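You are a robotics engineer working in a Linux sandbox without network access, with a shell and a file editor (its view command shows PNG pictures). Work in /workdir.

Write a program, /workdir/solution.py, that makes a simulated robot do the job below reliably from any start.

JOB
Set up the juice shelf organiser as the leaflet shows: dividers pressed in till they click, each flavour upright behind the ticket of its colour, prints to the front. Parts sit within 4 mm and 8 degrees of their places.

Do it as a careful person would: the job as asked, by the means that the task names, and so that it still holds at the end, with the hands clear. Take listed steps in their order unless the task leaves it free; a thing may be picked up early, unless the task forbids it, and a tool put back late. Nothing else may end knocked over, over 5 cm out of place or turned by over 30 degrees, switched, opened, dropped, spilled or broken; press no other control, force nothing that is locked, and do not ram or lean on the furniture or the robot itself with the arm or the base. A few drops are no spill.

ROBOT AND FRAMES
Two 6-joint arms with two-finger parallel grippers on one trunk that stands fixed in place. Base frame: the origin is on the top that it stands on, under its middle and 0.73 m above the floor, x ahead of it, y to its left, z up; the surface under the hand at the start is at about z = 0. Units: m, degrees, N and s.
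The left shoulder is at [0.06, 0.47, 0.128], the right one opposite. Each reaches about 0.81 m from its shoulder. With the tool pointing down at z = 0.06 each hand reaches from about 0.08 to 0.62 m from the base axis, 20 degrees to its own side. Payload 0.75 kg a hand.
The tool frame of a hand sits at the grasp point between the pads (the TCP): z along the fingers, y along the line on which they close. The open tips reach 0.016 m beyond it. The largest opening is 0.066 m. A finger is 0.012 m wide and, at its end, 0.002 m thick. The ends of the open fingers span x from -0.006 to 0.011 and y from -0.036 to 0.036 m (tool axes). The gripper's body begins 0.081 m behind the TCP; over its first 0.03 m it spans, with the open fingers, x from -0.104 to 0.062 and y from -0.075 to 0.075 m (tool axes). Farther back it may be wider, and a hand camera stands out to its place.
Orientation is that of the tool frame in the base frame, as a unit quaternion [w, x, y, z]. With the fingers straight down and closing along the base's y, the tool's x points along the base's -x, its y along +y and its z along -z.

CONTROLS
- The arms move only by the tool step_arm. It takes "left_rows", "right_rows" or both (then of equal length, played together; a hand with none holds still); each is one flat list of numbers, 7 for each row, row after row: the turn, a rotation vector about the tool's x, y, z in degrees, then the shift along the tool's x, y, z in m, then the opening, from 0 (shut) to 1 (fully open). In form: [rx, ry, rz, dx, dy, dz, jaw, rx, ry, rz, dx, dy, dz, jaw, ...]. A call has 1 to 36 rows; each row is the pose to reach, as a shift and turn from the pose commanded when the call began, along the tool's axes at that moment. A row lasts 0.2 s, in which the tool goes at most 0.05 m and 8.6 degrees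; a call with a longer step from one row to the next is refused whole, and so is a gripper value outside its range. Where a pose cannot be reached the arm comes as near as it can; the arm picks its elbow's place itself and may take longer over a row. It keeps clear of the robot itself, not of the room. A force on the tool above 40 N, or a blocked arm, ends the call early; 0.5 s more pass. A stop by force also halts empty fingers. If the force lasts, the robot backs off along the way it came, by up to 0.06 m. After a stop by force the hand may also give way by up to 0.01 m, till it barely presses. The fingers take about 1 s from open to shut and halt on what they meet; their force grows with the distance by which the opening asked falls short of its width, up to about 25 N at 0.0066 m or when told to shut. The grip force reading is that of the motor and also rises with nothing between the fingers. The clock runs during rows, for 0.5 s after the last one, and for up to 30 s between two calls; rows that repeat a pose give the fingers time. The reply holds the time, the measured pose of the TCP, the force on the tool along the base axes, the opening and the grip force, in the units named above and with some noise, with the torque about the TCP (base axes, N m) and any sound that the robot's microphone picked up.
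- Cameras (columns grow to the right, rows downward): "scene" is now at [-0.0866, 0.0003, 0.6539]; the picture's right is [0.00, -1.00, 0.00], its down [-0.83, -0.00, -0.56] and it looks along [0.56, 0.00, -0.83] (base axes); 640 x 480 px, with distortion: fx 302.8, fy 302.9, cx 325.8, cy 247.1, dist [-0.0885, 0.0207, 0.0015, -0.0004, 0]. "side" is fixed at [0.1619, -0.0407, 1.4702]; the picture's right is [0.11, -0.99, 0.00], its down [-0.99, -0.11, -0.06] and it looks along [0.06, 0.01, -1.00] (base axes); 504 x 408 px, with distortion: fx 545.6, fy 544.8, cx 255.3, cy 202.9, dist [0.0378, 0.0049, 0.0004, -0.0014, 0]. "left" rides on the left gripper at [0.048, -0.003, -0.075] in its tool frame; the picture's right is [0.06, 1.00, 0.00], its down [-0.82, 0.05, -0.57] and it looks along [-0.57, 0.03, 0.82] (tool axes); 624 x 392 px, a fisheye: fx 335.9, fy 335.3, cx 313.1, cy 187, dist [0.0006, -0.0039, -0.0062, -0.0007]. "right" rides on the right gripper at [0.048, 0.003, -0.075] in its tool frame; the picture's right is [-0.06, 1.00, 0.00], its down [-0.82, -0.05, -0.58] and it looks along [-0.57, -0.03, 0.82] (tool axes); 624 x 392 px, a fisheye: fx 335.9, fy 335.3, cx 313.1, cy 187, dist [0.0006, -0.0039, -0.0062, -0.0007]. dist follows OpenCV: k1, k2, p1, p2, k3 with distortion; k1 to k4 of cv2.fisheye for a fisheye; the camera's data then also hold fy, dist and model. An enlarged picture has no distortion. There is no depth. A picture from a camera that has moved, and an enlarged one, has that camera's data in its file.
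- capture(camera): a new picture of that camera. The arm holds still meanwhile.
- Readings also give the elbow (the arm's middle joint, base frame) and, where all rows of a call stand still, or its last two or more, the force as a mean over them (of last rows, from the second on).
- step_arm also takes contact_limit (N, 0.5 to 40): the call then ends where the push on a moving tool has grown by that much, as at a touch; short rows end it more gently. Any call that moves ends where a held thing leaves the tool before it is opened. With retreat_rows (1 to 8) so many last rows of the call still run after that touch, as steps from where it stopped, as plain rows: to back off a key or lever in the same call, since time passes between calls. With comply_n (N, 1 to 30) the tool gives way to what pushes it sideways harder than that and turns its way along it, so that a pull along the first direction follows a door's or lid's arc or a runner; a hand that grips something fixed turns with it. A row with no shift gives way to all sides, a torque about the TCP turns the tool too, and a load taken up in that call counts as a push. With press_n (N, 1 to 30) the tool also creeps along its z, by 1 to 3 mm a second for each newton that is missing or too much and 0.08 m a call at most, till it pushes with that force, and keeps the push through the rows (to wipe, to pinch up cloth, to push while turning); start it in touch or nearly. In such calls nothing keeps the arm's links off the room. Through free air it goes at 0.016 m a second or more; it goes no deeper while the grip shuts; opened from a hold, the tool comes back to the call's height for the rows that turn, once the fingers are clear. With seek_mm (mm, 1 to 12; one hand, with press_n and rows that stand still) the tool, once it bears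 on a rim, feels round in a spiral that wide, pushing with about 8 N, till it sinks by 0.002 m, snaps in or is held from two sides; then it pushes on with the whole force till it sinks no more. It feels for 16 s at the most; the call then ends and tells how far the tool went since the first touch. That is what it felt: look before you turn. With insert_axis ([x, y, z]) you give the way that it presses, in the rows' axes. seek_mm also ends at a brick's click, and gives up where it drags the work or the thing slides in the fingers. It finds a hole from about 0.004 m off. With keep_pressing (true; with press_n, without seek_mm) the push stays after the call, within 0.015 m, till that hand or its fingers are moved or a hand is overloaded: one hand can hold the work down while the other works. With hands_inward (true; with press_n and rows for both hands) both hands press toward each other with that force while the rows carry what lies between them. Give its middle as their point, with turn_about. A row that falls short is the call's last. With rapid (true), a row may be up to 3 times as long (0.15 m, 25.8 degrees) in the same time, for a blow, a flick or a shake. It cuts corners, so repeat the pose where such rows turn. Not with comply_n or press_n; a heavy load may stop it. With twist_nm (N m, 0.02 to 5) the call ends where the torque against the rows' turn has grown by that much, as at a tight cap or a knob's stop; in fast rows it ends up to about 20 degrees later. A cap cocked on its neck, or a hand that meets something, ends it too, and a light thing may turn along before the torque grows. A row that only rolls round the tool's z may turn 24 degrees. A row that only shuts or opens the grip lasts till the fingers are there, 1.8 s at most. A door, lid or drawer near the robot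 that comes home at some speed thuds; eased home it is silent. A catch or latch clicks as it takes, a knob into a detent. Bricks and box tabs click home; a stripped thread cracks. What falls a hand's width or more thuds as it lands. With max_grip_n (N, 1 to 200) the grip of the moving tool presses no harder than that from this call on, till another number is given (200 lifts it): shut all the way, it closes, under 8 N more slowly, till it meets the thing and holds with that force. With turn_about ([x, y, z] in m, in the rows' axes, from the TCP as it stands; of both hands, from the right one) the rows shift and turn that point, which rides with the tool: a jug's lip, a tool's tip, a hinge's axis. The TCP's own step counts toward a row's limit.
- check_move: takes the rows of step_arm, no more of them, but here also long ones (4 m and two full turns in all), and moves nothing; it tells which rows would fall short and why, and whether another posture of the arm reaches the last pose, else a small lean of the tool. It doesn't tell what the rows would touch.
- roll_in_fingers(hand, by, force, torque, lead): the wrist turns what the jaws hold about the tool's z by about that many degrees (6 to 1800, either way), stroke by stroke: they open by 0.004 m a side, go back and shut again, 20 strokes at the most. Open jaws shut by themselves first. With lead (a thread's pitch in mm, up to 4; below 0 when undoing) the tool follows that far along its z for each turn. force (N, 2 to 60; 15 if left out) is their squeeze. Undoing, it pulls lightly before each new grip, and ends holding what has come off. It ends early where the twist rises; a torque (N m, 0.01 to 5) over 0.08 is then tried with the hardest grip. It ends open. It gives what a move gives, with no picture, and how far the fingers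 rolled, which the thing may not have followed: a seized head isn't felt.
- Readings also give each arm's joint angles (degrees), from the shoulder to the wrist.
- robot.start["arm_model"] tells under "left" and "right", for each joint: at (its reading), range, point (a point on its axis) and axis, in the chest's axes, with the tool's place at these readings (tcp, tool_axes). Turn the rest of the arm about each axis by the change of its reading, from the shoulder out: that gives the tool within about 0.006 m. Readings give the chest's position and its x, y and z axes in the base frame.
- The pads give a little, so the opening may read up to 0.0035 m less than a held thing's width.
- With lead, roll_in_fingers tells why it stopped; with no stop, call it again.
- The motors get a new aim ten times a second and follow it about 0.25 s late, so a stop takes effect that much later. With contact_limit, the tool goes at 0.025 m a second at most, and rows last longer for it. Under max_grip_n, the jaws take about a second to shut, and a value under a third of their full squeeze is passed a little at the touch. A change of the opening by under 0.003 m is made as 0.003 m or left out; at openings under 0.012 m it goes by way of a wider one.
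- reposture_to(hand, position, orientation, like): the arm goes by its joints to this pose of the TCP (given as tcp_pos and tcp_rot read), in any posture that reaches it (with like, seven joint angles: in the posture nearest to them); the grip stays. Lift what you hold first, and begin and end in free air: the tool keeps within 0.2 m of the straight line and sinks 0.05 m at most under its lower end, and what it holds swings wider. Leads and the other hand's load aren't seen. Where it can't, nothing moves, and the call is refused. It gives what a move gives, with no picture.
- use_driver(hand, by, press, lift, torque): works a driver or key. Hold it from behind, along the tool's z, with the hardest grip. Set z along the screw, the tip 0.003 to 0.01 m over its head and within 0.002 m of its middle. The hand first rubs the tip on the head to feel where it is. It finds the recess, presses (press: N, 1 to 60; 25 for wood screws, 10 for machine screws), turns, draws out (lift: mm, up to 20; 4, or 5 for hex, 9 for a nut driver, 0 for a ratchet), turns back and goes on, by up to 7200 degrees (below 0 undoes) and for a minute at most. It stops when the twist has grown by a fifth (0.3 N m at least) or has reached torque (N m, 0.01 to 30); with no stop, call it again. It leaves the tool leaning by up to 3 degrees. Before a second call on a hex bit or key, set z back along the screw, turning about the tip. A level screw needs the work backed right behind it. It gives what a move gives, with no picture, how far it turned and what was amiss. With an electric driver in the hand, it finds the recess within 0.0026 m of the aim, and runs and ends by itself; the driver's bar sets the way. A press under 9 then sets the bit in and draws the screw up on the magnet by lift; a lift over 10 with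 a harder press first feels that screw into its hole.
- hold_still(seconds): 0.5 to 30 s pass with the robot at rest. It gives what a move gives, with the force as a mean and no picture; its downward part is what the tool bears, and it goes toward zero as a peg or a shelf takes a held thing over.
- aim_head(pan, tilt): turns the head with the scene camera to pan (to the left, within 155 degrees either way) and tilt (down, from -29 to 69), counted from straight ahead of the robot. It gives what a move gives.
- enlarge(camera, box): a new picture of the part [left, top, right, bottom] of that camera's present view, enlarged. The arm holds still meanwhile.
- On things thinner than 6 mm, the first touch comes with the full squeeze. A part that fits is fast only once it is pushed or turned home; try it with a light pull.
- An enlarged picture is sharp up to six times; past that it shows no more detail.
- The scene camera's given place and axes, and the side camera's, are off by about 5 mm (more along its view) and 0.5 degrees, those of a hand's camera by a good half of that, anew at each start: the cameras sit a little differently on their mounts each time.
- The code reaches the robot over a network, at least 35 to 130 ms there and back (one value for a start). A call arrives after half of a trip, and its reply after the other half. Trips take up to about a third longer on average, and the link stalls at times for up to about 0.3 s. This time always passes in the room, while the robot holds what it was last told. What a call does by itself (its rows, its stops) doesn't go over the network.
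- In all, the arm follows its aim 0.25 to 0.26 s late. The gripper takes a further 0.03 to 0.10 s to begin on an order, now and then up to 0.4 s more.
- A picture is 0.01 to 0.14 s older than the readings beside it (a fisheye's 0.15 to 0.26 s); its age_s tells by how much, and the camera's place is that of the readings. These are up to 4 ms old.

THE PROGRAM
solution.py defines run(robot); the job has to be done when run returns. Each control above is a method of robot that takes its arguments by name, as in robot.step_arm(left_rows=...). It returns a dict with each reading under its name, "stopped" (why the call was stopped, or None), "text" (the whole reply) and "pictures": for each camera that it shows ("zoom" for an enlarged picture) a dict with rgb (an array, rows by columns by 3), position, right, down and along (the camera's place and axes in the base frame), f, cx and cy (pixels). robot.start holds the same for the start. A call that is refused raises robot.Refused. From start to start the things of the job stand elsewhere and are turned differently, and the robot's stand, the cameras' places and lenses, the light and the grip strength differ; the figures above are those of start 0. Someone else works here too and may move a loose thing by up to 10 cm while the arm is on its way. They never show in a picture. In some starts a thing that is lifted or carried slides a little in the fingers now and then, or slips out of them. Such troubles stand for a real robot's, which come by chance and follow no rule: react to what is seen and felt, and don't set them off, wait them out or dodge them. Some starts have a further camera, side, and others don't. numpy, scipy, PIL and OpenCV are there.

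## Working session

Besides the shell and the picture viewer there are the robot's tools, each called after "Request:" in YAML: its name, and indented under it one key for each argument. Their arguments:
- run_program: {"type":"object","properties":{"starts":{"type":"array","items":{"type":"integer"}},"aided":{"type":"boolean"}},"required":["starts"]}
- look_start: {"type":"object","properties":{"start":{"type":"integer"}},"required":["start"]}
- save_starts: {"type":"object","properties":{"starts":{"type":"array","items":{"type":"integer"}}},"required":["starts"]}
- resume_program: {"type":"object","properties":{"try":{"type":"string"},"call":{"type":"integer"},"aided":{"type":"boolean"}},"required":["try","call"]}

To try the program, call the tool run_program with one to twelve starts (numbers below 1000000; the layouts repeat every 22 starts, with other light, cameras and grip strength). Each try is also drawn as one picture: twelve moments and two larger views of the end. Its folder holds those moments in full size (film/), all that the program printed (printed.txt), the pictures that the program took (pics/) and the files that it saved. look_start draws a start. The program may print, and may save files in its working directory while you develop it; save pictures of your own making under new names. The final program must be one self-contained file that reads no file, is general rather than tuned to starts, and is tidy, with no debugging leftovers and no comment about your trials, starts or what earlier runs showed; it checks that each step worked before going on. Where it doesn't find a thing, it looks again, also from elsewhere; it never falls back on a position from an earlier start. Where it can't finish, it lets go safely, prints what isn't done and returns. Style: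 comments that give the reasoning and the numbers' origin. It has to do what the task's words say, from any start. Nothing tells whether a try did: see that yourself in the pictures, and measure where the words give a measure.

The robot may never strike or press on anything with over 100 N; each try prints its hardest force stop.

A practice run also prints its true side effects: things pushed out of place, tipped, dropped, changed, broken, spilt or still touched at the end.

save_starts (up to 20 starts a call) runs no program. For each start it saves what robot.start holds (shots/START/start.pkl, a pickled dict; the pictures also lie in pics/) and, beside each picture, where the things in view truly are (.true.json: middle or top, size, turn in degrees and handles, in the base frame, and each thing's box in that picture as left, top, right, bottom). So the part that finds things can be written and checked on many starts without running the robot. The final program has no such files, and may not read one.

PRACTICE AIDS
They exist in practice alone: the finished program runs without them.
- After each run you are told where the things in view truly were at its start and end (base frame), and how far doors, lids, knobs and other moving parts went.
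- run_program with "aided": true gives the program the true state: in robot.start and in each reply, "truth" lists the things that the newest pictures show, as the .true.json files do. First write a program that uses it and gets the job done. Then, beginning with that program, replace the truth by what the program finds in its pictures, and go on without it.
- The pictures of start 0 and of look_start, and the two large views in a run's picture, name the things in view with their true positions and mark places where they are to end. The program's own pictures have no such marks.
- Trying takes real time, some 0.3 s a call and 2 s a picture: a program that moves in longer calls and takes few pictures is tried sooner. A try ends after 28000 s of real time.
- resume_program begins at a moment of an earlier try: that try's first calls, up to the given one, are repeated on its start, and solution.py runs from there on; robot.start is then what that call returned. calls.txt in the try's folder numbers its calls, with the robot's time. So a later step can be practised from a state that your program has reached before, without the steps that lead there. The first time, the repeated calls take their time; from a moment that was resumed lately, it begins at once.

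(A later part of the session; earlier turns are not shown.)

```bash
cd /workdir; cat src/c_parts.py; grep -n "def read_ticket" -A32 src/d_find.py
```

```text
# ------------------------------------------------------------------ the things of the job
# Sizes are in millimetres and were measured in enlarged pictures of the parts.  Every part has its origin in the
# middle of its underside, z up and its front towards -y, as it will stand in the deck.

LANES = (-66, 0, 66)
SLOTS = (-99, -33, 33, 99)
FLAVOURS = ("guava", "litchi", "orange")
HOLDER_SOCKETS = [(85, y, 9.5) for y in (-25, 45, 115)]
RACK_SLOTS = (3, -33, -69, -105)
BAR_SLOTS = (75, 0, -75)


def ring_lines(middle, u, v, sides):
    """A light disc, drawn on the face that looks along u x v."""
    m, u, v = (np.array(a, float) * MM for a in (middle, u, v))
    rim = [math.cos(a) * u + math.sin(a) * v for a in np.linspace(0, 2 * math.pi, sides + 1)]
    return [(m + a, m + b, unit(np.cross(u, v)), unit(a + b), 1) for a, b in zip(rim, rim[1:])]


def deck_shape():
    lines = []
    for x in LANES:
        for side in (-14, 14):
            lines += frame_lines((x + side, 6, 16.2), (2, 0, 0), (0, 66, 0), 1)
        # The holes' dark walls begin under a chamfer of 1.6 mm.
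        lines += frame_lines((x, -66, 14.4), (25.3, 0, 0), (0, 2.3, 0), -1)
        lines += frame_lines((x, 36, 14.4), (8.3, 0, 0), (0, 11.3, 0), -1)
    for x in SLOTS:
        lines += frame_lines((x, 0, 14.4), (2.3, 0, 0), (0, 70.3, 0), -1)
    return Shape([block(-112, 112, -80, 80, 0, 16)], lines, sockets=[(x, 36, 5.5) for x in LANES])


def tray_shape(stock=()):
    lines = [line for x, y, _ in HOLDER_SOCKETS for line in frame_lines((x, y, 20.1), (9.9, 0, 0), (0, 12.9, 0), -1)]
    return Shape([block(-130, 130, -150, 150, 0, 8), block(-109, 109, -116, -94, 8, 22),
                  block(-113.3, 11.3, -12.4, 142.6, 8, 22), block(68, 102, -45, 135, 8, 20), *stock],
                 lines, crisp=True, sockets=HOLDER_SOCKETS)


def carton_shape(squeeze=(1, 1, 1)):
    """The body of a carton with its prints, scaled as a grip squeezes it."""
    lines, (w, d, _) = [], np.multiply(squeeze, (23, 18.5, 0))
    for s in (-1, 1):
        lines += ring_lines((0, d * s, 65), (-19 * squeeze[0] * s, 0, 0), (0, 0, 19), 16)
        lines += frame_lines((w * s, 0, 66), (0, 15 * squeeze[1] * s, 0), (0, 0, 19), 1)
        for a, b, n in (((2 - w, d, 25.5), (w - 2, d, 25.5), EY), ((w, 2 - d, 25.5), (w, d - 2, 25.5), EX)):
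            lines.append((np.array(a) * [s, s, 1] * MM, np.array(b) * [s, s, 1] * MM, s * n, EZ, 1))
    return Shape([block(-w, w, -d, d, 0, 120, 1.8)], lines)


def carton_marks():
    """Points on a carton with their normals, and whether each has the flavour's colour (1) or is pale (0)."""
    rows = [(x, y, 120, 0, 0, 1, 1) for x, y in ((0, 0), (-13, 11), (13, -11), (0, 10), (0, -10))]
    for s in (-1, 1):
        wide = [(x, z, 1) for x in (-17, 0, 17) for z in (33, 92, 114)] + [(-19, 14, 0), (19, 14, 0), (0, 4, 0)]
        wide += [(16 * math.cos(a), 65 + 16 * math.sin(a), 0) for a in np.radians([0, 135, 180, 225, 270, 315])]
        rows += [(-s * x, 18.5 * s, z, 0, s, 0, own) for x, z, own in wide]
        narrow = [(y, z, own) for y in (-10, 0, 10) for z, own in ((12, 0), (36, 1), (55, 0), (76, 0), (98, 1))]
        rows += [(23 * s, y, z, s, 0, 0, own) for y, z, own in narrow]
    return np.array(rows, float) * [MM, MM, MM, 1, 1, 1, 1]


def finger_shape(side):
    """One finger of a shut hand, in the tool's frame: the wedge of the last 50 mm, the loop and the carriage."""
    def piece(*levels):
        return Solid(np.array([(x, side * y, z) for z, xs, ys in levels for x in xs for y in ys]) * MM)

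    wedge = ((16, (-1.4, 8.5), (-0.1, 1.4)), (-34, (-20.6, 18.5), (5.1, 23.8)))
    shape = Shape([piece(*wedge), piece(wedge[1], (-50, (-27, 28), (6.5, 27.5)), (-62, (-26, 28), (7, 27.5))),
                   piece((-62, (-20, 20), (7, 27)), (-82, (-20, 20), (7, 27)))])
    # Only the wedge's straight edges are exact enough to measure by.
    shape.samples = shape.samples[(shape.samples[:, 16] == 0) & (shape.samples[:, 2] > -33 * MM)]
    return shape


def plate_across_y(half_thickness, outline):
    return Solid(np.array([(x, y, z) for x, z in outline for y in (-half_thickness, half_thickness)]) * MM)


DECK, TRAY, CARTON, CARTON_MARKS = deck_shape(), tray_shape(), carton_shape(), carton_marks()
BOARD = Shape([block(-130, 130, -150, 150, 0, 8)], crisp=True)
WOOD_PATCH = Shape(BOARD.solids, shade=1)
DIVIDER = Shape([prism(2, [(-69.5, 0.5), (69.5, 0.5), (69.5, 35.8), (53.8, 51.5), (-53.8, 51.5), (-69.5, 35.8)], 0.5)],
                fewest=12)
TICKET = Shape([block(-25, 25, -2, 2, 0, 46, 0.5)], fewest=12)
# Points on a ticket's front, and how much of its colour each has: none in the price's panel, half among the name's letters.
TICKET_PRINT = np.array([(x * MM, -2 * MM, z * MM, rich) for x in range(-18, 19, 3)
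                         for z, rich in ((4, 1), (7, 1), (10, 1), (16, 0), (21, 0), (26, 0), (30.5, 1), (36, 0.5), (39, 0.5))])
PLATES = (DIVIDER, TICKET)
STOCKED = tray_shape([Solid(part.solids[0].core + np.array([x, y, 8]) * MM, 0.5 * MM)
                      for part, xs, y in ((DIVIDER, RACK_SLOTS, 65), (TICKET, BAR_SLOTS, -105)) for x in xs])
STOP = Shape([block(-18, 18, -14, -10, 10.5, 72.5, 1), block(-18, 18, -14, 14, 10.5, 15.5, 1),
              block(-8, 8, -11, 11, 0, 12, 1), prism(3, [(-11, 14), (12.3, 14), (12.3, 15.5), (-11, 55)], 0.7)],
             shade=-1)
# An A3 sheet; its dark rectangle is the view from above, with the lanes' colours in it.
LEAFLET = Shape([block(-210, 210, 0, 3, 0, 297)], frame_lines((150.5, 0, 65), (45.5, 0, 0), (0, 0, 32.5), -1) +
                [line for x in (-150, 50) for line in frame_lines((x, 0, 74), (50.3, 0, 0), (0, 0, 65.5))] +
                frame_lines((150, 0, 74), (50.3, 0, 0), (0, 0, 65.5))[::2])
LEAFLET_LEAN = 30 * DEG
FINGERS = {side: finger_shape(side) for side in (-1, 1)}
# The rail, the body, the hand camera on its stalk, and the housing opposite on its bracket.
PALM = Shape([block(-28, 22, -75, 75, -106, -80), block(-40, 30, -23, 23, -140, -86),
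              plate_across_y(9, [(40, -85), (51, -74), (62, -85), (51, -96), (22, -93), (22, -85)]),
              plate_across_y(23, [(-76, -143), (-61, -118), (-101, -95), (-118, -123)]),
              block(-72, -38, -15, 15, -138, -113)])


def column(radius, z0, z1):
    """An upright eight-sided block, in millimetres."""
    angles = np.radians(22.5 + 45 * np.arange(8))
    return Solid(np.array([(1.083 * radius * math.cos(a), 1.083 * radius * math.sin(a), z)
                           for a in angles for z in (z0, z1)]) * MM)


# The rest of the robot, a little larger than it looks in the scene camera.
WRIST = Shape([column(38, -228, -140)])
FOREARM = Shape([block(-32, 32, -36, 36, -28, 275)])
UPPER_ARM = Shape([block(-28, 28, -38, 38, -25, 325), block(-28, 92, -38, 38, 268, 332)])
PEDESTAL = Shape([column(103, 0, 12), column(72, 0, 84), column(54, 84, 158), block(-200, -60, -58, 58, 0, 76)])
POST_FOOT, POST = Shape([column(53, 0, 45)]), Shape([column(22, 0, 600)])
WALL = Shape([block(-1000, 1000, 185, 300, 0, 900)])  # from the leaflet's foot
578:def read_ticket(view, ticket, others):
579-    """A ticket is nearly square, and blank on its back.  Turns its pose to agree with the face that a picture shows."""
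580-    eye, middle, fits = view.T[:3, 3], shift(*TICKET.middle), []
581-    facing = ticket.T[:3, 1] @ unit(ticket.middle - eye)
582-    front = ticket.T @ turn(EZ, 0 if facing > 0 else math.pi)
583-    for quarters in range(4):
584-        T = front @ middle @ turn(EY, quarters * math.pi / 2) @ inv(middle)
585-        points = apply(T, TICKET_PRINT[:, :3])
586-        uv = view.project(points)
587-        seen = view.shows(uv) & ~hidden(points, eye, [b for b in others if b is not ticket] + view.blockers)
588-        if abs(facing) < 0.3 or seen.mean() < 0.5:
589-            return
590-        colours = lookup(view.rgb, uv[None])[0][seen] + 10
591-        fits.append((np.polyfit(TICKET_PRINT[seen, 3], 1 - colours.min(1) / colours.max(1), 1)[0], T))
592-    contrast, T = max(fits, key=lambda fit: fit[0])
593-    ticket.unread = contrast < 0.15  # it is 0.35 or more for the print
594-    ticket.T = front @ turn(EZ, math.pi) if ticket.unread else T
595-
596-
597-def flavours_at(view, patches, blockers):
598-    """Shares the flavours out among three patches of points, by their tints."""
599-    scores = []
600-    for points in patches:
601-        seen = ~hidden(points, view.T[:3, 3], blockers + view.blockers)
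602-        uv = view.project(points)[None]
603-        scores.append({name: lookup(tints(view)[name], uv)[0] @ seen / (seen.sum() + 5) for name in FLAVOURS})
604-    return max(itertools.permutations(FLAVOURS), key=lambda order: sum(s[name] for s, name in zip(scores, order)))
605-
606-
607-def patch_on(T, xs, y, zs):
608-    return apply(T, np.array([(x, y, z) for x in np.linspace(*xs, 12) for z in np.linspace(*zs, 6)]) * MM)
609-
610-
```

```bash
cd /workdir; cat src/h_world.py
```

```text
# ------------------------------------------------------------------ what is known of the table


def pointing_down(x, y, z, yaw=0.0):
    return flat_pose(x, y, z, yaw) @ turn(EY, math.pi)


class Head:
    """The scene camera.  It is aimed once, so that its pose can be learned."""

    def __init__(self, robot, pan, tilt):
        self.robot = robot
        robot.aim_head(pan=pan, tilt=tilt)
        self.wide = robot.capture(camera="scene")["pictures"]["scene"]
        self.nominal = camera_pose(self.wide)
        self.rig = Rig(self.nominal)

    def enlarged(self, box):
        zoom = self.robot.enlarge(camera="scene", box=box)["pictures"]["zoom"]
        return View(zoom["rgb"], zoom["f"], (zoom["cx"], zoom["cy"]), self.rig, inv(self.nominal) @ camera_pose(zoom))

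    def picture(self, point, radius):
        c = apply(inv(self.rig.T), point)
        xy, (k1, k2) = c[:2] / c[2], self.wide["dist"][:2]
        uv = xy * (1 + k1 * (xy @ xy) + k2 * (xy @ xy) ** 2) * self.wide["f"] + [self.wide["cx"], self.wide["cy"]]
        half = min(200, max(40, radius / c[2] * self.wide["f"]))
        return self.enlarged(box_around(uv, 4 * half / 3, half, *self.wide["rgb"].shape[1::-1]))

    def whole_table(self):
        """Twelve enlarged pictures as one; those in the middle come first and set the brightness."""
        cells = sorted(itertools.product(range(4), range(3)), key=lambda c: abs(c[0] - 1.5) + 0.6 * abs(c[1] - 1))
        tiles = [self.enlarged([34 + 144 * i, 70 + 108 * j, 184 + 144 * i, 182 + 108 * j]) for i, j in cells]
        return reproject(tiles, self.rig, np.eye(4), 1100, (1100, 660), (2200, 1210))


class World:
    """The robot, and where the things are believed to be."""

    def __init__(self, robot, pan, tilt):
        self.arms = [Arm(robot, "left"), Arm(robot, "right")]
        for arm in self.arms:
            arm.reposture(arm.joints(self.parking(arm)))
        self.head = Head(robot, pan, tilt)
        # The head's post leans back from its foot by 12 degrees or more.
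        self.fixed = [Body(POST_FOOT, np.eye(4), margin=5 * MM), Body(POST, shift(x=6 * MM) @ turn(EY, -12 * DEG), margin=8 * MM)]
        self.deck = self.tray = self.board = self.leaflet = None
        self.table = self.before = None  # the head's last view of it all, and its last picture with no plate astray
        self.things, self.lanes = [], FLAVOURS
        self.ghosts = []  # where lost things were; the arms keep clear of that till the head has looked
        self.mirages = []  # shadows and dark corners that the head has taken for things
        self.missing = [Body(CARTON, None, name + " carton", name) for name in FLAVOURS * 2]
        self.missing += [Body(STOP, None, "back stop", "stop") for _ in LANES]

    @property
    def flats(self):
        return [body for body in (self.deck, self.tray, self.board) if body]

    def bodies(self, *without):
        return [b for b in self.flats + [self.leaflet] + self.things if b and b not in without]

    def robot_bodies(self):
        return [body for arm in self.arms for body in arm.bodies()] + self.fixed[:1]

    def other(self, arm):
        return self.arms[arm is self.arms[0]]

    def space(self, arm):
        doubt = 0 if arm.sightings else 0.02  # an arm that hasn't been measured yet is some degrees off
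        return Space(arm, [Body(b.shape, b.T, margin=b.margin + doubt)
                           for b in self.bodies() + self.ghosts + self.fixed + self.other(arm).bodies()])

    def own_space(self, arm, *without):
        """The space that an arm will have when the other is parked."""
        return Space(arm, self.bodies(*without) + self.fixed + self.other(arm).bodies()[:1])

    def move_flat(self, flat, T):
        for body in self.things:
            if body.on is flat:
                body.T = T @ inv(flat.T) @ body.T
        flat.T = T

    def add(self, body):
        body.on = next((flat for flat in self.flats if level_at(body.middle, [flat]) > 0), None)
        self.things.append(body)
        body.placed = False

    def lose(self, body, mirage=False):
        self.things = [b for b in self.things if b is not body]
        self.mirages += [body.at(body.T)] if mirage and body.shape is not CARTON else []
        self.missing.append(body)
        self.ghosts.append(body.at(body.T))

    def vacant_slots(self, shape, flat, others):
        """The poses in which a plate can stand in the tray or the deck."""
        if flat is self.tray:
            slots = [b.T for b in stock_on(flat.T) if b.shape is shape]
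        else:
            slots = [flat.T @ shift(x * MM, -66 * MM * (shape is TICKET), 4 * MM) for x in (LANES if shape is TICKET else SLOTS)]
        return [T @ turn(EZ, a) for T in slots for a in (0, math.pi)
                if all(math.dist(apply(T, shape.middle), other.middle) > 0.015 for other in others if other.shape is shape)]

    def tray_slots(self, shape):
        return self.vacant_slots(shape, self.tray, self.things)

    # -- moving about

    def travel(self, arm, T):
        goal, opening = arm.joints(T), max(arm.opening, arm.jaw * FULL_OPENING)
        legs = goal is not None and self.space(arm).route(arm.q, goal, opening, arm.load)
        if not legs:
            raise Trouble(f"no clear way for the {arm.hand} hand")
        arm.local = np.eye(4) if apart(arm.T, T)[0] > 0.05 else arm.local
        arm.follow(*legs)

    @staticmethod
    def parking(arm):
        """Out to the side, where the arm hides nothing of the table from the head."""
        return pointing_down(0.27, 0.48 * arm.side, 0.28)

    def park(self, arm):
        if apart(arm.T, self.parking(arm))[0] > 0.03:
            self.travel(arm, self.parking(arm))
        if not arm.in_step:
            arm.reposture(arm.q)

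    # -- looking with the head

    def picture_table(self):
        for arm in self.arms:
            self.park(arm)
        self.table, self.ghosts = None, []
        self.table = self.head.whole_table()
        self.table.blockers = self.robot_bodies()
        return self.table

    def first_survey(self):
        view = self.picture_table()
        deck = find_deck(view)
        tray, board = find_tray_and_board(view, [deck[1]])
        if min(deck[0], tray[0]) < 0.45:
            raise Trouble("can't make out the deck and the tray")
        level_camera(view, [fit for fit in (deck, tray, board) if fit and fit[0] > 0.55])
        self.deck, self.tray, self.board = deck[1], Body(TRAY, tray[1].T, "tray"), board and board[1]
        self.leaflet = find_leaflet(view, self.flats)[1]
        self.leaflet.margin = 3 * MM
        self.fixed.append(Body(WALL, level_part(self.leaflet.T), margin=0.01))
        for body in stock_on(self.tray.T):
            self.add(body)
            body.placed = True
        self.search(view)
        # A ticket's colour is in the band along its top; the leaflet's view from above shows each lane's.
        tickets = [body for body in self.things if body.shape is TICKET]
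        bands = [patch_on(ticket.T, (-22, 22), -2.4, (33, 42)) for ticket in tickets]
        for ticket, name in zip(tickets, flavours_at(view, bands, self.things)):
            ticket.name, ticket.tint = name + " ticket", name
        panels = [patch_on(self.leaflet.T, (x - 7, x + 7), -0.5, (42, 68)) for x in (125, 151.5, 178)]
        self.lanes, self.before = flavours_at(view, panels, self.things), (view.rgb, small_things(view, self.things))
        view.made.clear()

    def search(self, view, mirages=()):
        """Looks for the things that are missing."""
        for body in [b for b in self.missing if b.shape in PLATES]:
            self.search_plate(view, body, self.bodies() + list(mirages))
        for shape in (CARTON, STOP):
            wanted = [body.tint for body in self.missing if body.shape is shape]
            for found in find_loose(view, shape, wanted, self.bodies() + list(mirages), self.bodies() if shape is STOP else self.flats):
                body = next(b for b in self.missing if b.shape is shape and b.tint == found.tint)
                self.missing.remove(body)
                body.T, body.doubtful = found.T, found.doubtful
                self.add(body)
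                if shape is CARTON:
                    turn_dot_back(view, body, self.bodies())

    def search_plate(self, view, body, others):
        """Looks for a divider or ticket near where it was last: in the slots, or else lying or standing about."""
        trials = [Body(body.shape, T) for flat in (self.tray, self.deck) for T in self.vacant_slots(body.shape, flat, others)
                  if math.dist(T[:2, 3], body.T[:2, 3]) < 0.05 and apart(T, body.T)[1] < 90 * DEG]
        share, T = max([(fit_in_hole([view], trial, trial.T, others, 1.5 * MM), trial.T) for trial in trials] + [(0, None)],
                       key=lambda fit: fit[0])
        fallen = find_fallen(view, self.before, body, others) if share < 0.55 and view is self.table else None
        if fallen is not None or share > 0.35:
            body.fallen = body.doubtful = fallen is not None
            body.T = fallen if body.fallen else T
            self.missing.remove(body)
            self.add(body)
            if body.shape is TICKET and body.fallen:
                body.unread = True
                read_ticket(view, body, others)

    def survey(self):
        """Checks that each thing is where it is believed to be, and looks for those that aren't."""
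        view = self.picture_table()
        for flat in self.flats:
            others = self.bodies(flat)
            share, found, loose = best_fit(view, flat.shape, [flat.T], others, flat.name, (6, 4, 3, 3))
            if share < 0.6:
                others = [b for b in others if b.on is not flat]
                share, found, loose = max((share, found, loose), find_again(view, flat, others), key=lambda f: f[0])
            if share > 0.4:
                self.move_flat(flat, moved_for(view, found, loose.T))
        for body in list(self.things):
            trial, others = body.at(body.T), self.bodies(body)
            # In the deck, the head sees a ticket only edge on.
            if seen_share(view, body, others) > 0.35 and not (body.shape is TICKET and body.on is self.deck):
                align([view], [trial], others, [trial], [near_to(trial, body.T, 2 * MM, 1.5 * DEG)], (6, 4, 3, 3), 250)
                if evidence([view], trial, others)[1] < 0.15:
                    self.lose(body)
        self.ghosts = []
        self.search(view, self.mirages)
        if not any(body.shape in PLATES and (body.fallen or body in self.missing) for body in self.things + self.missing):
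            self.before = view.rgb, small_things(view, self.things)
        view.made.clear()
        self.hunt()

    def confirm(self):
        """Takes a closer look at the doubtful things, and gives up those that it doesn't bear out."""
        for body in [body for body in self.things if body.doubtful]:
            arm, body.doubtful = self.stand_off_from(body), False
            if not (arm and self.look_at(arm, body)):
                self.lose(body, mirage=True)

    def hunt(self):
        """Looks with the hands' cameras for what the head hasn't found, first where things hide the top from it."""
        spots = np.array([(x, y, 0.02) for x in np.arange(0.05, 0.66, 0.02) for y in np.arange(-0.6, 0.61, 0.02)])
        worth = 0.1 + hidden(spots, self.head.rig.T[:3, 3], self.bodies())
        worth *= ~hidden(spots, 5 * EZ, [b for b in self.bodies() + self.robot_bodies() if b.shape is not TRAY])
        worth *= apply(inv(self.leaflet.T), spots)[:, 1] < 0
        for body in (b for b in self.missing if b.T is not None):
            worth += 1.0 * (np.linalg.norm(spots[:, :2] - body.middle[:2], axis=1) < 0.1)
        near = np.array([np.linalg.norm(spots - spot, axis=1) < 0.09 for spot in spots])
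        for _ in range(14):
            self.confirm()
            if not self.missing:
                return
            k = (near @ worth).argmax()
            worth[near[k]] *= 0.3
            arm = self.stand_off(spots[near[k]], EZ)
            if arm:
                view = self.look(arm)
                self.search(view)
                worth[view.shows(view.project(spots), 30) & ~hidden(spots, view.T[:3, 3], self.bodies() + view.blockers)] *= 0.1
        self.mirages = []

    # -- looking with a hand

    def stand_off(self, points, normals, arms=None):
        """Takes a free hand to where its camera sees most of some points on faces, and returns that arm, or None."""
        options = []
        for arm in arms or [arm for arm in self.arms if not arm.held]:
            for q in self.viewpoints(arm, points.mean(0), 8, -0.2):
                eye = (arm.tool_at(q) @ arm.fisheye_mount)[:3, 3]
                facing = np.maximum(0, (normals * unit(eye - points)).sum(1)) * ~hidden(points, eye, self.bodies())
                options.append((facing.sum() / math.dist(eye, points.mean(0)), arm, q))
        if not options:
            return None
        _, arm, q = max(options, key=lambda option: option[0])
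        self.park(self.other(arm))
        self.travel(arm, arm.tool_at(q))
        return arm

    def stand_off_from(self, body, arms=None):
        return self.stand_off(apply(body.T, body.shape.skin[:, :3]), body.shape.skin[:, 3:] @ body.T[:3, :3].T, arms)

    def fix_rig(self, view, flat, spread):
        """Fits the camera's pose to a flat thing and what is placed on it.  Returns whether it could."""
        others, guess = self.bodies(), view.rig.T
        seen = [flat] + [b for b in self.things if b.on is flat and b.placed]

        def tried(T):
            view.rig.T = T
            align([view], seen, others, [view.rig], [near_to(view.rig, guess, *spread)], (8, 5, 3, 3), 400)
            shares, counts = np.transpose([support([view], body, others, 2.0) for body in seen])
            # Many edges run alike, so that a far match has to be a much better one.
            moved = math.dist(*(apply(inv(P), flat.middle) for P in (guess, view.rig.T)))
            return shares @ counts / (counts.sum() + 10) - min(0.2, moved / 0.1), view.rig.T

        found = [tried(guess)]
        if found[0][0] < 0.75:
            view.rig.T = guess
            cameras = slide(view, seen, others, 70, np.radians([-2, 0, 2]), (0.98, 1, 1.02), 4)
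            found += [tried(camera @ inv(view.mount)) for camera in cameras]
        share, T = max(found, key=lambda f: f[0])
        view.rig.T, view.share = T if share > 0.55 else guess, share
        return share > 0.55

    def look(self, arm, flat=None, point=None):
        """A picture from the hand.  A flat thing in it tells the tool's height and lean, and where that thing lies.
        If too little of that shows, it will do that the head sees it in its place."""
        view = arm.picture(point, 1.0)
        modelled, arm.local = view.rig.T, np.eye(4)
        view.blockers = hand_bodies(modelled, arm.opening)[:2] + arm.bodies()[7:]
        # The arm's model is good to about 2 mm.
        if flat and self.fix_rig(view, flat, (2 * MM, (0.3 * DEG, 0.3 * DEG, 0.7 * DEG))):
            T = level_part(modelled @ inv(view.rig.T) @ flat.T)
            view.rig.T = T @ inv(flat.T) @ view.rig.T
            self.move_flat(flat, T)
            arm.local = view.rig.T @ inv(modelled)
        elif flat and not self.lies_still(flat):
            raise Trouble(f"the {flat.name} isn't where it was")
        view.blockers = hand_bodies(arm.T, arm.opening)[:2]
        return view

    def lies_still(self, flat):
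        return any(math.dist(apply(inv(view.rig.T), flat.middle), apply(inv(self.head.rig.T), flat.middle)) < 6 * MM
                   for view in self.head_view(flat.middle, flat))

    def head_view(self, point, flat):
        """The head's close view of a place by a flat thing, as a list that is empty if it can't be matched to that."""
        view = self.head.picture(point, 0.1).on(Rig(self.head.rig.T))
        view.blockers = self.robot_bodies()
        matched = self.fix_rig(view, flat, (3 * MM, (0.1 * DEG, 0.1 * DEG, 0.5 * DEG)))
        view.blockers = [body for arm in self.arms for body in arm.bodies()[:7]]
        return [view] if matched else []

    def look_at(self, arm, body):
        """Finds a thing's pose from close by, before the hand goes for it.  Returns whether it was there."""
        slotted = body.on and in_slot(body)
        view = self.look(arm, body.on if slotted or body.on is self.deck else None, body.middle)
        was, others = body.T, self.bodies(body)
        if body.fallen:
            found = find_fallen(self.table, self.before, body, others, view)
            self.table.made.clear()
            body.T, share = (was, 0) if found is None else (found, 1)
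        else:
            share = fit_in_hole([view], body, was, others) if slotted else self.refit(view, body)
        if body.shape is STOP and (share < 0.55 or tilt_of(body.T) > 5 * DEG):
            # From the head, a black thing's attitudes are easily taken for each other.
            unseen = covered(view, view.blockers + [b for b in others if b.tint])
            fits = fit_near(view, STOP, "stop", view.project(apply(was, STOP.middle)), others, others, unseen)
            _, share, trial = max(fits + [(*settle_fit([view], body, others, others, (3,)), body)], key=lambda f: f[0])
            # Some cameras show black as grey, and then only the edges speak for it.
            share, body.T = max(share, evidence([view], Body(STOP, trial.T), others)[1]), trial.T
        if share < 0.3:
            body.T = was
        elif body.shape is CARTON:
            turn_dot_back(view, body, others)
        elif body.unread:
            read_ticket(view, body, others)
        return share >= 0.3

    def refit(self, view, body):
        """Fits a loose thing that is within 2 cm or so of its believed pose."""
        was, others = body.T, self.bodies(body)

        def fit(starts, tilt):
            return best_of([view], body, starts, others, lambda b: [
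                near_to(b, b.T, 10 * MM, (tilt * DEG, tilt * DEG, 6 * DEG)), rests(b, others, 1.5 * MM)])

        reach = min(150, 0.025 * view.f / np.linalg.norm(body.middle - view.T[:3, 3]))
        cameras = slide(view, [body], others, reach, np.radians([-6, -3, 0, 3, 6]), (0.94, 0.97, 1, 1.03, 1.06), 4)
        starts = [was] + [view.T @ inv(camera) @ was for camera in cameras]
        top = body.shape.corners.max(0) * EZ
        if body.shape is CARTON and tilt_of(was) < 6 * DEG:  # from above, little shows of whether it stands straight
            share = fit([flat_pose(*apply(T, top) - top, yaw_of(T)) for T in starts], 0.5)
            if share > 0.55:
                return share
        share = fit(starts, 6)
        tipped = [nudge(body.T, np.r_[0, 0, 0, s * axis * 4 * DEG]) for axis in body.T[:3, :2].T for s in (-1, 1)]
        return fit([body.T] + [shift(*apply(body.T, top) - apply(T, top)) @ T for T in tipped], 6) if share < 0.6 else share

    def look_in_hand(self, arm, views):
        """Finds how the held thing sits in the fingers.  It may have swung about the pads or slid down."""
        T, body, soft = arm.T, arm.held, arm.held.shape is CARTON
        pads, was = T @ shift(*PADS), T @ inv(arm.grip.tool)
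        squeeze = 1 - np.abs(arm.grip.tool[:3, 1]) * (1 - arm.opening / (arm.grip.width + 0.5 * MM))
        seen = Body(carton_shape(squeeze) if soft else body.shape, was)

        def beliefs(slack):
            # The pads hold a plate square to them; a carton gives, and a back stop may be caught by its rib.
            cocked = 1.0 if soft else 0.3 if body.shape in PLATES else min(2, 0.4 * slack)
            spread = np.array([slack * MM, 0.5 * MM, slack * MM, cocked * DEG, slack * DEG, max(0.5, cocked) * DEG])
            return lambda trial: [([trial], lambda P: between(np.eye(4), inv(pads) @ P @ inv(was) @ pads) / spread)]

        def slid(angles, drops):
            return [shift(z=-drop * MM) @ pads @ turn(EY, a * DEG) @ inv(pads) @ was for a in angles for drop in drops]

        share = best_of(views, seen, [was], self.bodies(), beliefs(1.0))
        for slack, enough, starts in ((5, 0.55, slid((0, -3, 3), (-2, 1, 5))),
                                      (5, 0.3, slid((0, -6, 6, -11, 11, -17, 17, -24, 24), (0, 5, 10))),
                                      (20, 0, slid(range(-70, 71, 7), (0, 6)))):
            trial = seen.at(was)
            better = best_of(views, trial, starts, self.bodies(), beliefs(slack))
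            if better > (share + 0.05 if slack < 20 else 0.4):
                share, seen = better, trial
            if share > enough:
                break
        if share > 0.2:
            arm.grip = arm.grip._replace(tool=inv(seen.T) @ T)
        return share

    # -- learning the arms

    def viewpoints(self, arm, target, count, slope=-0.42):
        """Postures, as unlike as can be, from which the hand's camera sees a point from above the cartons.
        A line of sight with a slope of -0.42 to the tool's axis passes between the open fingertips."""
        space, found, sight = self.own_space(arm), [], unit([slope, 0, 1])
        outward = unit((target - arm.shoulder[:3, 3]) * [1, 1, 0])
        for distance in (0.29, 0.34, 0.4):
            for yaw, lean, aside in itertools.product(range(0, 360, 30), (-20, 0, 20, 35), (-20, 0, 20)):
                R = rot(np.cross(outward, EZ) * lean * DEG + outward * aside * DEG) @ pointing_down(0, 0, 0, yaw * DEG)[:3, :3]
                T = pose(R, target - R @ (distance * sight + arm.fisheye_mount[:3, 3]))
                q = arm.joints(T)
                if q is not None and T[2, 3] > TALLEST + 0.06 and (R @ sight)[2] < -0.7 and space.gap(q, FULL_OPENING) > 0.029:
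                    found.append(q)
            if len(found) > 8 * count:
                break
        found = np.reshape(found, (-1, 6))
        chosen = [found[np.abs(found[:, 3:] - [0, 1.5, 0]).sum(1).argmin()]] if len(found) else []
        while len(chosen) < min(count, len(found)):
            gaps = np.linalg.norm((found[:, None] - chosen) * [1, 1, 1, 1, 1, 0.3], axis=2).min(1)
            chosen.append(found[gaps.argmax()])
        return sorted(chosen, key=lambda q: q[5] * np.sign(np.mean(chosen, axis=0)[5] - arm.q[5] + 1e-6))

    def sight_camera(self, arm, view, anchor):
        """Finds the tool's pose from one of its pictures of a flat thing, for the arm's model."""
        guess, known = view.rig.T, len(arm.sightings)
        seen = [b for b in self.bodies(self.leaflet) if b is anchor or known == 0]
        reach, rolls = (170, np.arange(-8, 9, 2)) if known == 0 else (60, np.arange(-4, 5, 2))
        best = (0.0, None, None)
        for camera in slide(view, seen, self.bodies(), reach, np.radians(rolls), (0.92, 0.96, 1, 1.04, 1.08), 3):
            view.rig.T = camera @ inv(view.mount)
            beliefs = [near_to(view.rig, guess, 0.02, 4 * DEG)]
            align([view], seen, self.bodies(), [view.rig], beliefs, (16, 10, 6), most=300)
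            covariance = align([view], [anchor], self.bodies(), [view.rig], beliefs, (4, 3, 3))
            share, count = support([view], anchor, self.bodies())
            best = max(best, (share * (count > 100), view.rig.T, covariance), key=lambda b: b[0])
        share, T, covariance = best
        if share > 0.6:
            if anchor is not self.deck:
                # Only the height and the tilt count in full: the head can't place it exactly beside the deck.
                lever = np.cross(EZ, T[:3, 3] - anchor.T[:3, 3])
                loose = np.array([np.r_[4 * MM * EX, 0, 0, 0], np.r_[4 * MM * EY, 0, 0, 0], np.r_[lever, EZ] * 0.5 * DEG])
                covariance = covariance + loose.T @ loose
            return T, covariance
        return None

    def seat_camera(self, arm, views):
        """Finds how the camera sits on the hand, from the open fingers.  They alone stay sharp in the mean picture."""
        here = shift(z=1)  # any place off the top will do
        mean = np.mean([view.rgb for view in views], axis=0).astype(np.uint8)
        view = View(mean, views[0].f, views[0].centre, Rig(here), inv(arm.camera_error) @ views[0].mount)
        fingers = hand_bodies(here, arm.opening)[:2]
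        found = []
        for camera in slide(view, fingers, fingers, 60, (-0.01, 0, 0.01), np.arange(0.88, 1.16, 0.02), 3):
            view.rig.T = camera @ inv(view.mount)
            align([view], fingers, fingers, [view.rig], [near_to(view.rig, here, 6 * MM, 0.4 * DEG)], (12, 6, 3, 3, 3))
            found.append((sum(support([view], finger, fingers)[0] for finger in fingers), view.rig.T))
        arm.camera_error = inv(here) @ max(found, key=lambda f: f[0])[1]

    def calibrate(self, arm):
        """The readings are some degrees off.  Pictures of the deck and of the nearer plate tell by how much."""
        arm.fingers(FULL_OPENING)
        plate = min(self.flats[1:], key=lambda body: np.linalg.norm(body.middle - arm.shoulder[:3, 3]))
        shots = []
        for anchor, count in ((self.deck, 4), (plate, 2)):
            for q in self.viewpoints(arm, anchor.middle, count):
                self.travel(arm, arm.tool_at(q))
                shots.append((arm.picture(), arm.q, anchor))
        self.seat_camera(arm, [view for view, _, _ in shots])
        for view, q, anchor in shots:
            view.rig.T, view.mount = arm.modelled(q), arm.camera_error @ view.mount
            view.blockers = hand_bodies(view.rig.T, arm.opening)[:2]
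            sighting = self.sight_camera(arm, view, anchor)
            if sighting:
                arm.learn(q, *sighting)
        if len(arm.sightings) < 3:
            raise Trouble(f"the {arm.hand} hand's camera doesn't make out the deck")

    def get_ready(self):
        self.first_survey()
        for arm in self.arms:
            self.calibrate(arm)
            self.park(arm)
        # The arms were measured against the deck, so it must not have been moved meanwhile.
        if not self.lies_still(self.deck):
            raise Trouble("the deck isn't where it was")
        self.hunt()
```

```bash
cd /workdir; ls runs/033_start25/dbg | grep -i show; ./ev 033_start25 | tail -50
```

```text
0383_show0.jpg
0466_show0.jpg
82  DROPPED divider 1.00 [327.9 -13.8]
82  : dev drop
95  search [('divider', '[329.0 -13.1]', '0', '0.75')] 0
98  check divider True 0.6 mm 0.0 [-99.3 -0.0]
183  heard: thud
184  DROPPED back stop 0.21 [414.4 148.4]
184  : dev drop
197  search [('back stop', '[424.1 137.4]', '68', '0.59')] 0
339  heard: thud
340  DROPPED guava ticket 0.75 [285.8 107.6]
353  search [('guava ticket', '[284.7 110.1]', '69', '0.48')] 0
381  handover guava ticket True ('[0.5 0.0]', np.True_, '2.7')
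383  show guava ticket unread False [1.5 0.0 44.2 -0.0 -180.0 -0.0] False
398  handover guava ticket True ('[-1.3 0.0]', np.True_, '2.7')
423  DROPPED litchi ticket 0.80 [237.8 83.2]
436  search [('litchi ticket', '[239.5 100.5]', '104', '0.65')] 0
464  handover litchi ticket True ('[1.4 0.0]', np.True_, '2.7')
466  show litchi ticket unread False [0.0 0.0 -0.0 0.0 0.0] True
514  DROPPED guava 0.30 [379.1 -268.8]
527  search [('guava', '[331.2 -197.5]', '92', '0.83')] 0
539  DROPPED guava 0.13 [264.8 -334.6]
552  search [('guava', '[292.6 -335.0]', '58', '0.83')] 0
608  check back guava True 2.1 mm 0.5 [-67.3 -1.6] TRUE [-68.0 -2.9]
640  check back litchi True 2.3 mm 0.7 [-1.6 -2.0] TRUE [-1.6 -4.2]
676  check back orange True 2.4 mm 0.9 [64.9 0.5] TRUE [64.4 -1.4]
738  check front guava True 2.1 mm 1.4 [-66.9 -42.5] TRUE [-68.5 -43.1]
784  check front litchi True 1.4 mm 0.7 [-1.1 -40.9] TRUE [-2.4 -41.4]
847  check front orange True 1.5 mm 1.4 [64.8 -41.9] TRUE [64.0 -42.6]
860  The organiser is set up.
```

View /workdir/runs/033_start25/dbg/0383_show0.jpg

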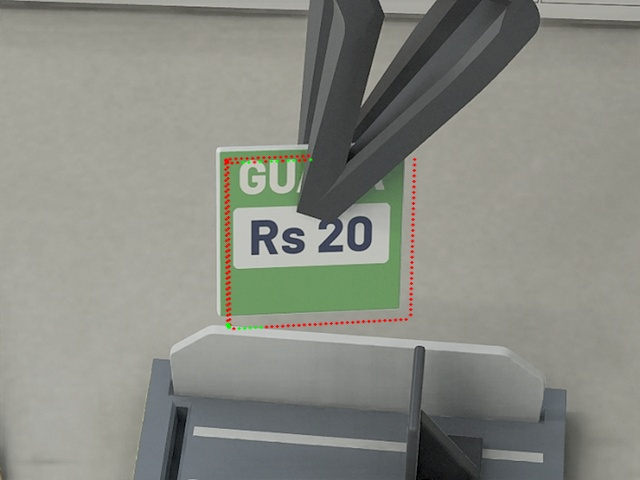

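```bash
cd /workdir; ./lg 033_start25 350 418 | cut -c1-170 | head -70; ls runs/033_start25/pics | sed -n '1,400p' | tr '\n' ' ' | cut -c1-200; grep -n "" runs/033_start25/calls.txt | sed -n '378,386p' | cut -c1-150
```

```text
353 765  search [('guava ticket', '[284.7 110.1 10.0]', '69', '0.48')] 0
355 777  look_at guava ticket [-0.8 -0.7 0.5 1.9 0 -0.2] share 0.68
355 777 survey missing []
357 785  look_at guava ticket [-1.0 -0.5 -0.2 1.4 -0.1 0.3] share 0.67
357 785 grip left guava ticket [286.1 111.5 7.8] at [0.0 3.0 23.0] w 48 lean 17 open 66
364 805  gripped 48.9 [-0.5 -0.4 4.6 0 -0.2 0.3]
366 807  in_hand guava ticket [-0.1 0.2 0 0.8 0 0] share 0.59 views 1 open 48.9 [-42.7 -120.5 32.5] TRUE [-43.9 -118.3 33.0] yaw 19 tilt 73
369 821 grip right guava ticket [241.2 0.8 229.2] at [0.0 0 32.0] w 4 lean 51 open 22
377 838  gripped 2.7 [-0.3 0.8 -0.6 -0.2 0 0]
381 848 handover guava ticket True ('[0.5 0 32.5]', np.True_, '2.7')
383 852 show guava ticket unread False [1.5 0 44.2 0 -180.0 0] False
384 852  in_hand guava ticket [0.5 0.1 0.4 0 0 0.1] share 0.68 views 1 open 2.7 [-8.7 -6.3 230.2] TRUE [-10.3 -7.9 232.0] yaw 103 tilt 35
386 864 grip left guava ticket [238.7 1.6 229.0] at [0.0 0 32.0] w 4 lean 66 open 22
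394 880  gripped 2.7 [1.4 -0.4 -0.2 0.1 0 0]
398 890 handover guava ticket True ('[-1.3 0 31.5]', np.True_, '2.7')
401 900  look deck [0.4 -1.0 0 0 0 -0.1] local [1.5 -0.2 0.7 -0.1 -0.7 0.1] sup 0.79 176
401 900  in_hand guava ticket [0.1 0.1 -0.7 0 0.2 0] share 0.50 views 1 open 2.7 [-63.7 -86.0 51.6] TRUE [-64.8 -86.0 53.0] yaw 179 tilt 180
404 912    f 0 [-0.5 0.6 9.1 0.3 0 0] [9.7 -12.1 1.8]
405 914    f 8 [-0.3 -0.4 3.7 -0.1 0 0.1] [-6.6 5.7 0.9]
406 917    f 5 [-0.1 -0.1 -1.1 0.1 -0.1 0.2] [-0.6 1.0 7.6]
407 919  lower guava ticket True [302.2 56.6 4.0] lean 31 [-0.2 0 -1.1 0.3 -0.4 0.3] [-66.3 -66.1 25.9] TRUE [-66.5 -66.0 27.0] yaw -180 til
410 922  look deck [0.2 -0.1 0 0 0 0.2] local [1.2 0.2 0 0.1 -0.7 -0.1] sup 0.83 211
411 922  sight 0.82 2
411 922  check guava ticket True 0 mm 0 deg [-66.0 -66.0 27.0] TRUE [-66.5 -66.0 27.0] yaw -180 tilt 180
413 931  look tray [-1.6 0 0 0 0 -0.1] local [-0.1 -0.2 -0.3 -0.1 0 0] sup 0.90 316
413 931  look_at litchi ticket [-1.9 0.2 0 0 0 0] share 0.72
413 931 grip left litchi ticket [217.3 313.1 31.0] at [0.0 0 32.0] w 4 lean 0 open 22
000_left.json 000_left.png 000_right.json 000_right.png 000_scene.json 000_scene.png 000_side.json 000_side.png 004_scene.json 004_scene.png 005_zoom.json 005_zoom.png 006_zoom.json 006_zoom.png 007_z
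378:378 839.1 s step_arm
379:379 841.9 s step_arm
380:380 846.5 s step_arm
381:381 847.5 s step_arm
382:382 852.3 s step_arm
383:383 852.3 s enlarge
384:384 852.4 s enlarge
385:385 859.8 s step_arm
386:386 864.3 s step_arm
```

```bash
cd /workdir; grep -n "show" exp/tail.py | head; grep -n "def best_of" -A16 src/d_find.py; grep -n "^def slide" -A34 src/b_vision.py; ls runs/033_start25/snap | tr '\n' ' ' | cut -c1-900; ls runs/033_start25/pics | grep -E "^38[2-4]"; cat dev.py | sed -n 1,80p
```

```text
127:@hook(Job,'show')
129:    g=arm.grip; f(J,arm); L('show',arm.held.name,'unread',arm.held.unread,D6(g.tool,arm.grip.tool),arm.grip.final); shot('show',VIEWS,[arm.held.at(arm.T@arm.load.T)],[])
536:def best_of(views, body, starts, others, beliefs, reaches=(10, 6, 4, 3, 3)):
537-    """Fits a body's edges from each of some poses, and leaves it at the best fit, whose share is returned.
538-    Its tint isn't used: close up, faces mirror what is around them."""
539-    others, found = [b for b in others if b is not body], []
540-    for T in starts:
541-        trial = Body(body.shape, T)
542-        held_to = beliefs(trial)
543-        align(views, [trial], others, [trial], held_to, reaches, most=250)
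544-        total, share = evidence(views, trial, others)
545-        doubt = sum(np.sum(errors(trial.T) ** 2) for _, errors in held_to)
546-        found.append((total - 1.5 * MM * doubt, share, trial.T))
547-    _, share, body.T = max(found, key=lambda f: f[0])
548-    return share
549-
550-
551-def in_slot(body):
552-    return body.shape in PLATES and tilt_of(body.T) < 8 * DEG and not body.fallen
364:def slide(view, seen, others, reach, rolls=(0.0,), scales=(1.0,), count=1):
365-    """Coarse search: the best shifts, rolls and scalings of the bodies' outlines in the picture, within `reach`
366-    pixels.  Each comes as the pose that the camera would have, were it the camera that is off."""
367-    lines = [Outline(view, body, others, gap=8, most=250) for body in seen]
368-    lines = [line for line in lines if len(line)]
369-    if not lines:
370-        return []
371-    clear = np.concatenate([line.plain for line in lines])
372-    uv, normal, points, shade = (np.concatenate([getattr(line, key) for line in lines])[clear]
373-                                 for key in ("uv", "normal", "points", "shade"))
374-    if len(uv) < 8:
375-        return []
376-    k = 3  # the search runs on a picture this many times smaller
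377-    small = cv2.resize(view.level(1.6), None, fx=1 / k, fy=1 / k, interpolation=cv2.INTER_AREA)
378-    r = math.ceil(reach / k)
379-    maps = np.pad(edge_maps(small, 0.05), ((0, 0), (0, 0), (2 * r + 40,) * 2, (2 * r + 40,) * 2), constant_values=0.15)
380-    middle, found = uv.mean(0), []
381-    for roll, scale in itertools.product(rolls, scales):
382-        R = rot(EZ * roll)[:2, :2]
383-        moved = middle + scale * (uv - middle) @ R.T
384-        bins = edge_bins(normal @ R.T, shade)
385-        cells = np.clip(np.round((moved + 0.5) / k - 0.5).astype(int), -30, view.size // k + 30) + r + 40
386-        score = sum(maps[b, int(s != 0), y:y + 2 * r + 1, x:x + 2 * r + 1] for b, s, (x, y) in zip(bins, shade, cells))
387-        tops = np.argwhere(score == cv2.dilate(score, np.ones((5, 5))))
388-        for y, x in tops[np.argsort(-score[tuple(tops.T)])[:count]]:
389-            found.append((score[y, x] / len(uv), roll, scale, k * np.array([x - r, y - r])))
390-    out = []
391-    T, target = view.T, points.mean(0)
392-    for score, roll, scale, offset in sorted(found, key=lambda f: -f[0]):
393-        if all(np.linalg.norm(offset - other) > 4 * k for _, other in out) and len(out) < count:
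394-            was, now = unit(view.rays(middle)), unit(view.rays(middle + offset))
395-            R = rot(np.cross(now, was)) @ rot(-roll * now)
396-            eye = target + (T[:3, 3] - target) / scale
397-            out.append((pose(R @ T[:3, :3], eye), offset))
398-    return [T for T, _ in out]
125.pkl 150.pkl 172.pkl 184.pkl 197.pkl 222.pkl 242.pkl 263.pkl 287.pkl 307.pkl 328.pkl 340.pkl 355.pkl 365.pkl 381.pkl 383.pkl 398.pkl 411.pkl 423.pkl 438.pkl 448.pkl 46.pkl 464.pkl 466.pkl 479.pkl 500.pkl 514.pkl 527.pkl 539.pkl 552.pkl 573.pkl 608.pkl 640.pkl 676.pkl 70.pkl 705.pkl 738.pkl 784.pkl 803.pkl 82.pkl 847.pkl 860.pkl 95.pkl 98.pkl 
import json,glob,pickle,sys,os
exec(open('/workdir/src/a_math.py').read())
from mont import mont
np.set_printoptions(precision=2,suppress=True,linewidth=170)
def load(f):
    p=json.load(open(f.replace('.png','.json')))
    for k in ('position','right','down','along'): p[k]=np.array(p[k])
    p['rgb']=cv2.imread(f)[:,:,::-1].copy()
    return p
def gam(im,g=0.6): return (255*(im/255.)**g).astype(np.uint8)
def zooms(run): return [load(f) for f in sorted(glob.glob(f'/workdir/runs/{run}/pics/*zoom.png'))]
for _f in [os.path.basename(f)[:-3] for f in sorted(glob.glob('/workdir/src/*.py'))[1:]]: exec(open(f'/workdir/src/{_f}.py').read())
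def mkview(p,rig=None): return View(p['rgb'],p['f'],(p['cx'],p['cy']),rig or Rig(camera_pose(p)))
def draw(view,bodies,others=None,s=1.5,g=0.6,gap=3):
    im=cv2.resize(gam(view.rgb,g)[:,:,::-1].copy(),None,fx=s,fy=s,interpolation=cv2.INTER_CUBIC)
    for b in bodies:
        l=Outline(view,b,bodies if others is None else others,gap=gap,most=3000)
        if not len(l): continue
        m=l.met()
        for uv,k in zip(l.uv,m):
            cv2.circle(im,tuple(int(round(x*16)) for x in ((uv+.5)*s-.5)),12,(0,255,0) if k>.4 else (0,0,255),-1,cv2.LINE_AA,4)
    return im
U=np.array([MM]*3+[DEG]*3)
def rectify(view,O,u,v,ur,vr,s=6,g=.7,grid=10):
    """plane O+u*a+v*b (mm); a to the right, b up"""
    a=np.arange(ur[0],ur[1],1/s); b=np.arange(vr[1],vr[0],-1/s)
    P=np.array(O)+a[None,:,None]*MM*np.array(u)+b[:,None,None]*MM*np.array(v)
    uv=view.project(P).astype(np.float32)
    im=gam(cv2.remap(view.rgb,uv[...,0],uv[...,1],cv2.INTER_CUBIC),g)[:,:,::-1].copy(); o=im.copy()
    for x in range(math.ceil(ur[0]/grid)*grid,int(ur[1]),grid):
        X=int((x-ur[0])*s); cv2.line(o,(X,0),(X,9999),(255,0,0),1); 
        if x%(2*grid)==0: cv2.putText(im,str(x),(X+1,28),0,.4,(255,0,0)); cv2.putText(o,str(x),(X+1,28),0,.4,(255,0,0))
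    for y in range(math.ceil(vr[0]/grid)*grid,int(vr[1]),grid):
        Y=int((vr[1]-y)*s); cv2.line(o,(0,Y),(9999,Y),(255,0,0),1); 
        if y%(2*grid)==0: cv2.putText(im,str(y),(0,Y-2),0,.4,(255,0,0));cv2.putText(o,str(y),(0,Y-2),0,.4,(255,0,0))
    return cv2.addWeighted(im,.7,o,.3,0)
def scene_rig(run='005_start20'):
    log,tr=pickle.load(open(f'/workdir/runs/{run}/log.pkl','rb'))
    Z=zooms(run); d=[t for t in tr if t['name']=='lane deck'][0]
    D=Body(deck_shape(),flat_pose(*d['centre'][:2],0,d['yaw']*DEG))
    rig=Rig(camera_pose(Z[3])); V=[mkview(p,rig) for p in Z[3:8]]; T0=rig.T.copy()
    rig.T=slide(V[0],[D],[],60,[-.02,0,.02])[0]
    align(V[:1],[D],[],[rig],[near_to(rig,T0,.01,2*DEG)]); align(V,[D],[],[rig],[near_to(rig,T0,.01,2*DEG)],(6,3,3))
    return rig
def tune(make,par,cases,steps=(1,.4,.15),verbose=True,sym=None):
    """cases: list of (views, Body, others, free(list), beliefs); coordinate search on support"""
    def score():
        sh=make(**par); tot=0;n=0
        for views,b,others,free,bel in cases:
            b.shape=sh
            if free: align(views,[b],others,free,bel,(3,3))
            for v in views:
                l=Outline(v,b,others,gap=2,most=3000)
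                if len(l): m=l.met(1.0); tot+=m.sum(); n+=len(m)
        return tot/n
    best=score()
    for st in steps:
        for rep in range(2):
            for k in par:
                for sg in (1,-1):
                    moved=False
                    while True:
                        par[k]+=sg*st
                        try: s=score()
                        except Exception: s=0
                        if s>best+1e-4: best=s; moved=True
                        else: par[k]-=sg*st; break
                    if moved: break
        best=score()
    print('%.3f'%best,{k:round(v,2) for k,v in par.items()})
def rundir(s): return f'009_start{s}' if s==8 or s>10 else f'008_start{s}'
def mosaic(pics,f=1100.):
    x0=min(-p['cx']/p['f'] for p in pics); x1=max((639-p['cx'])/p['f'] for p in pics)
    y0=min(-p['cy']/p['f'] for p in pics); y1=max((479-p['cy'])/p['f'] for p in pics)
    W,H=int((x1-x0)*f),int((y1-y0)*f); cx,cy=-x0*f,-y0*f
    out=np.zeros((H,W,3),np.uint8)
    for p in pics:
        k=f/p['f']; A=np.array([[k,0,cx-k*p['cx']],[0,k,cy-k*p['cy']]])
        cv2.warpAffine(p['rgb'],A,(W,H),out,cv2.INTER_LINEAR,cv2.BORDER_TRANSPARENT)
    return dict(pics[0],rgb=out,f=f,cx=cx,cy=cy)
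```

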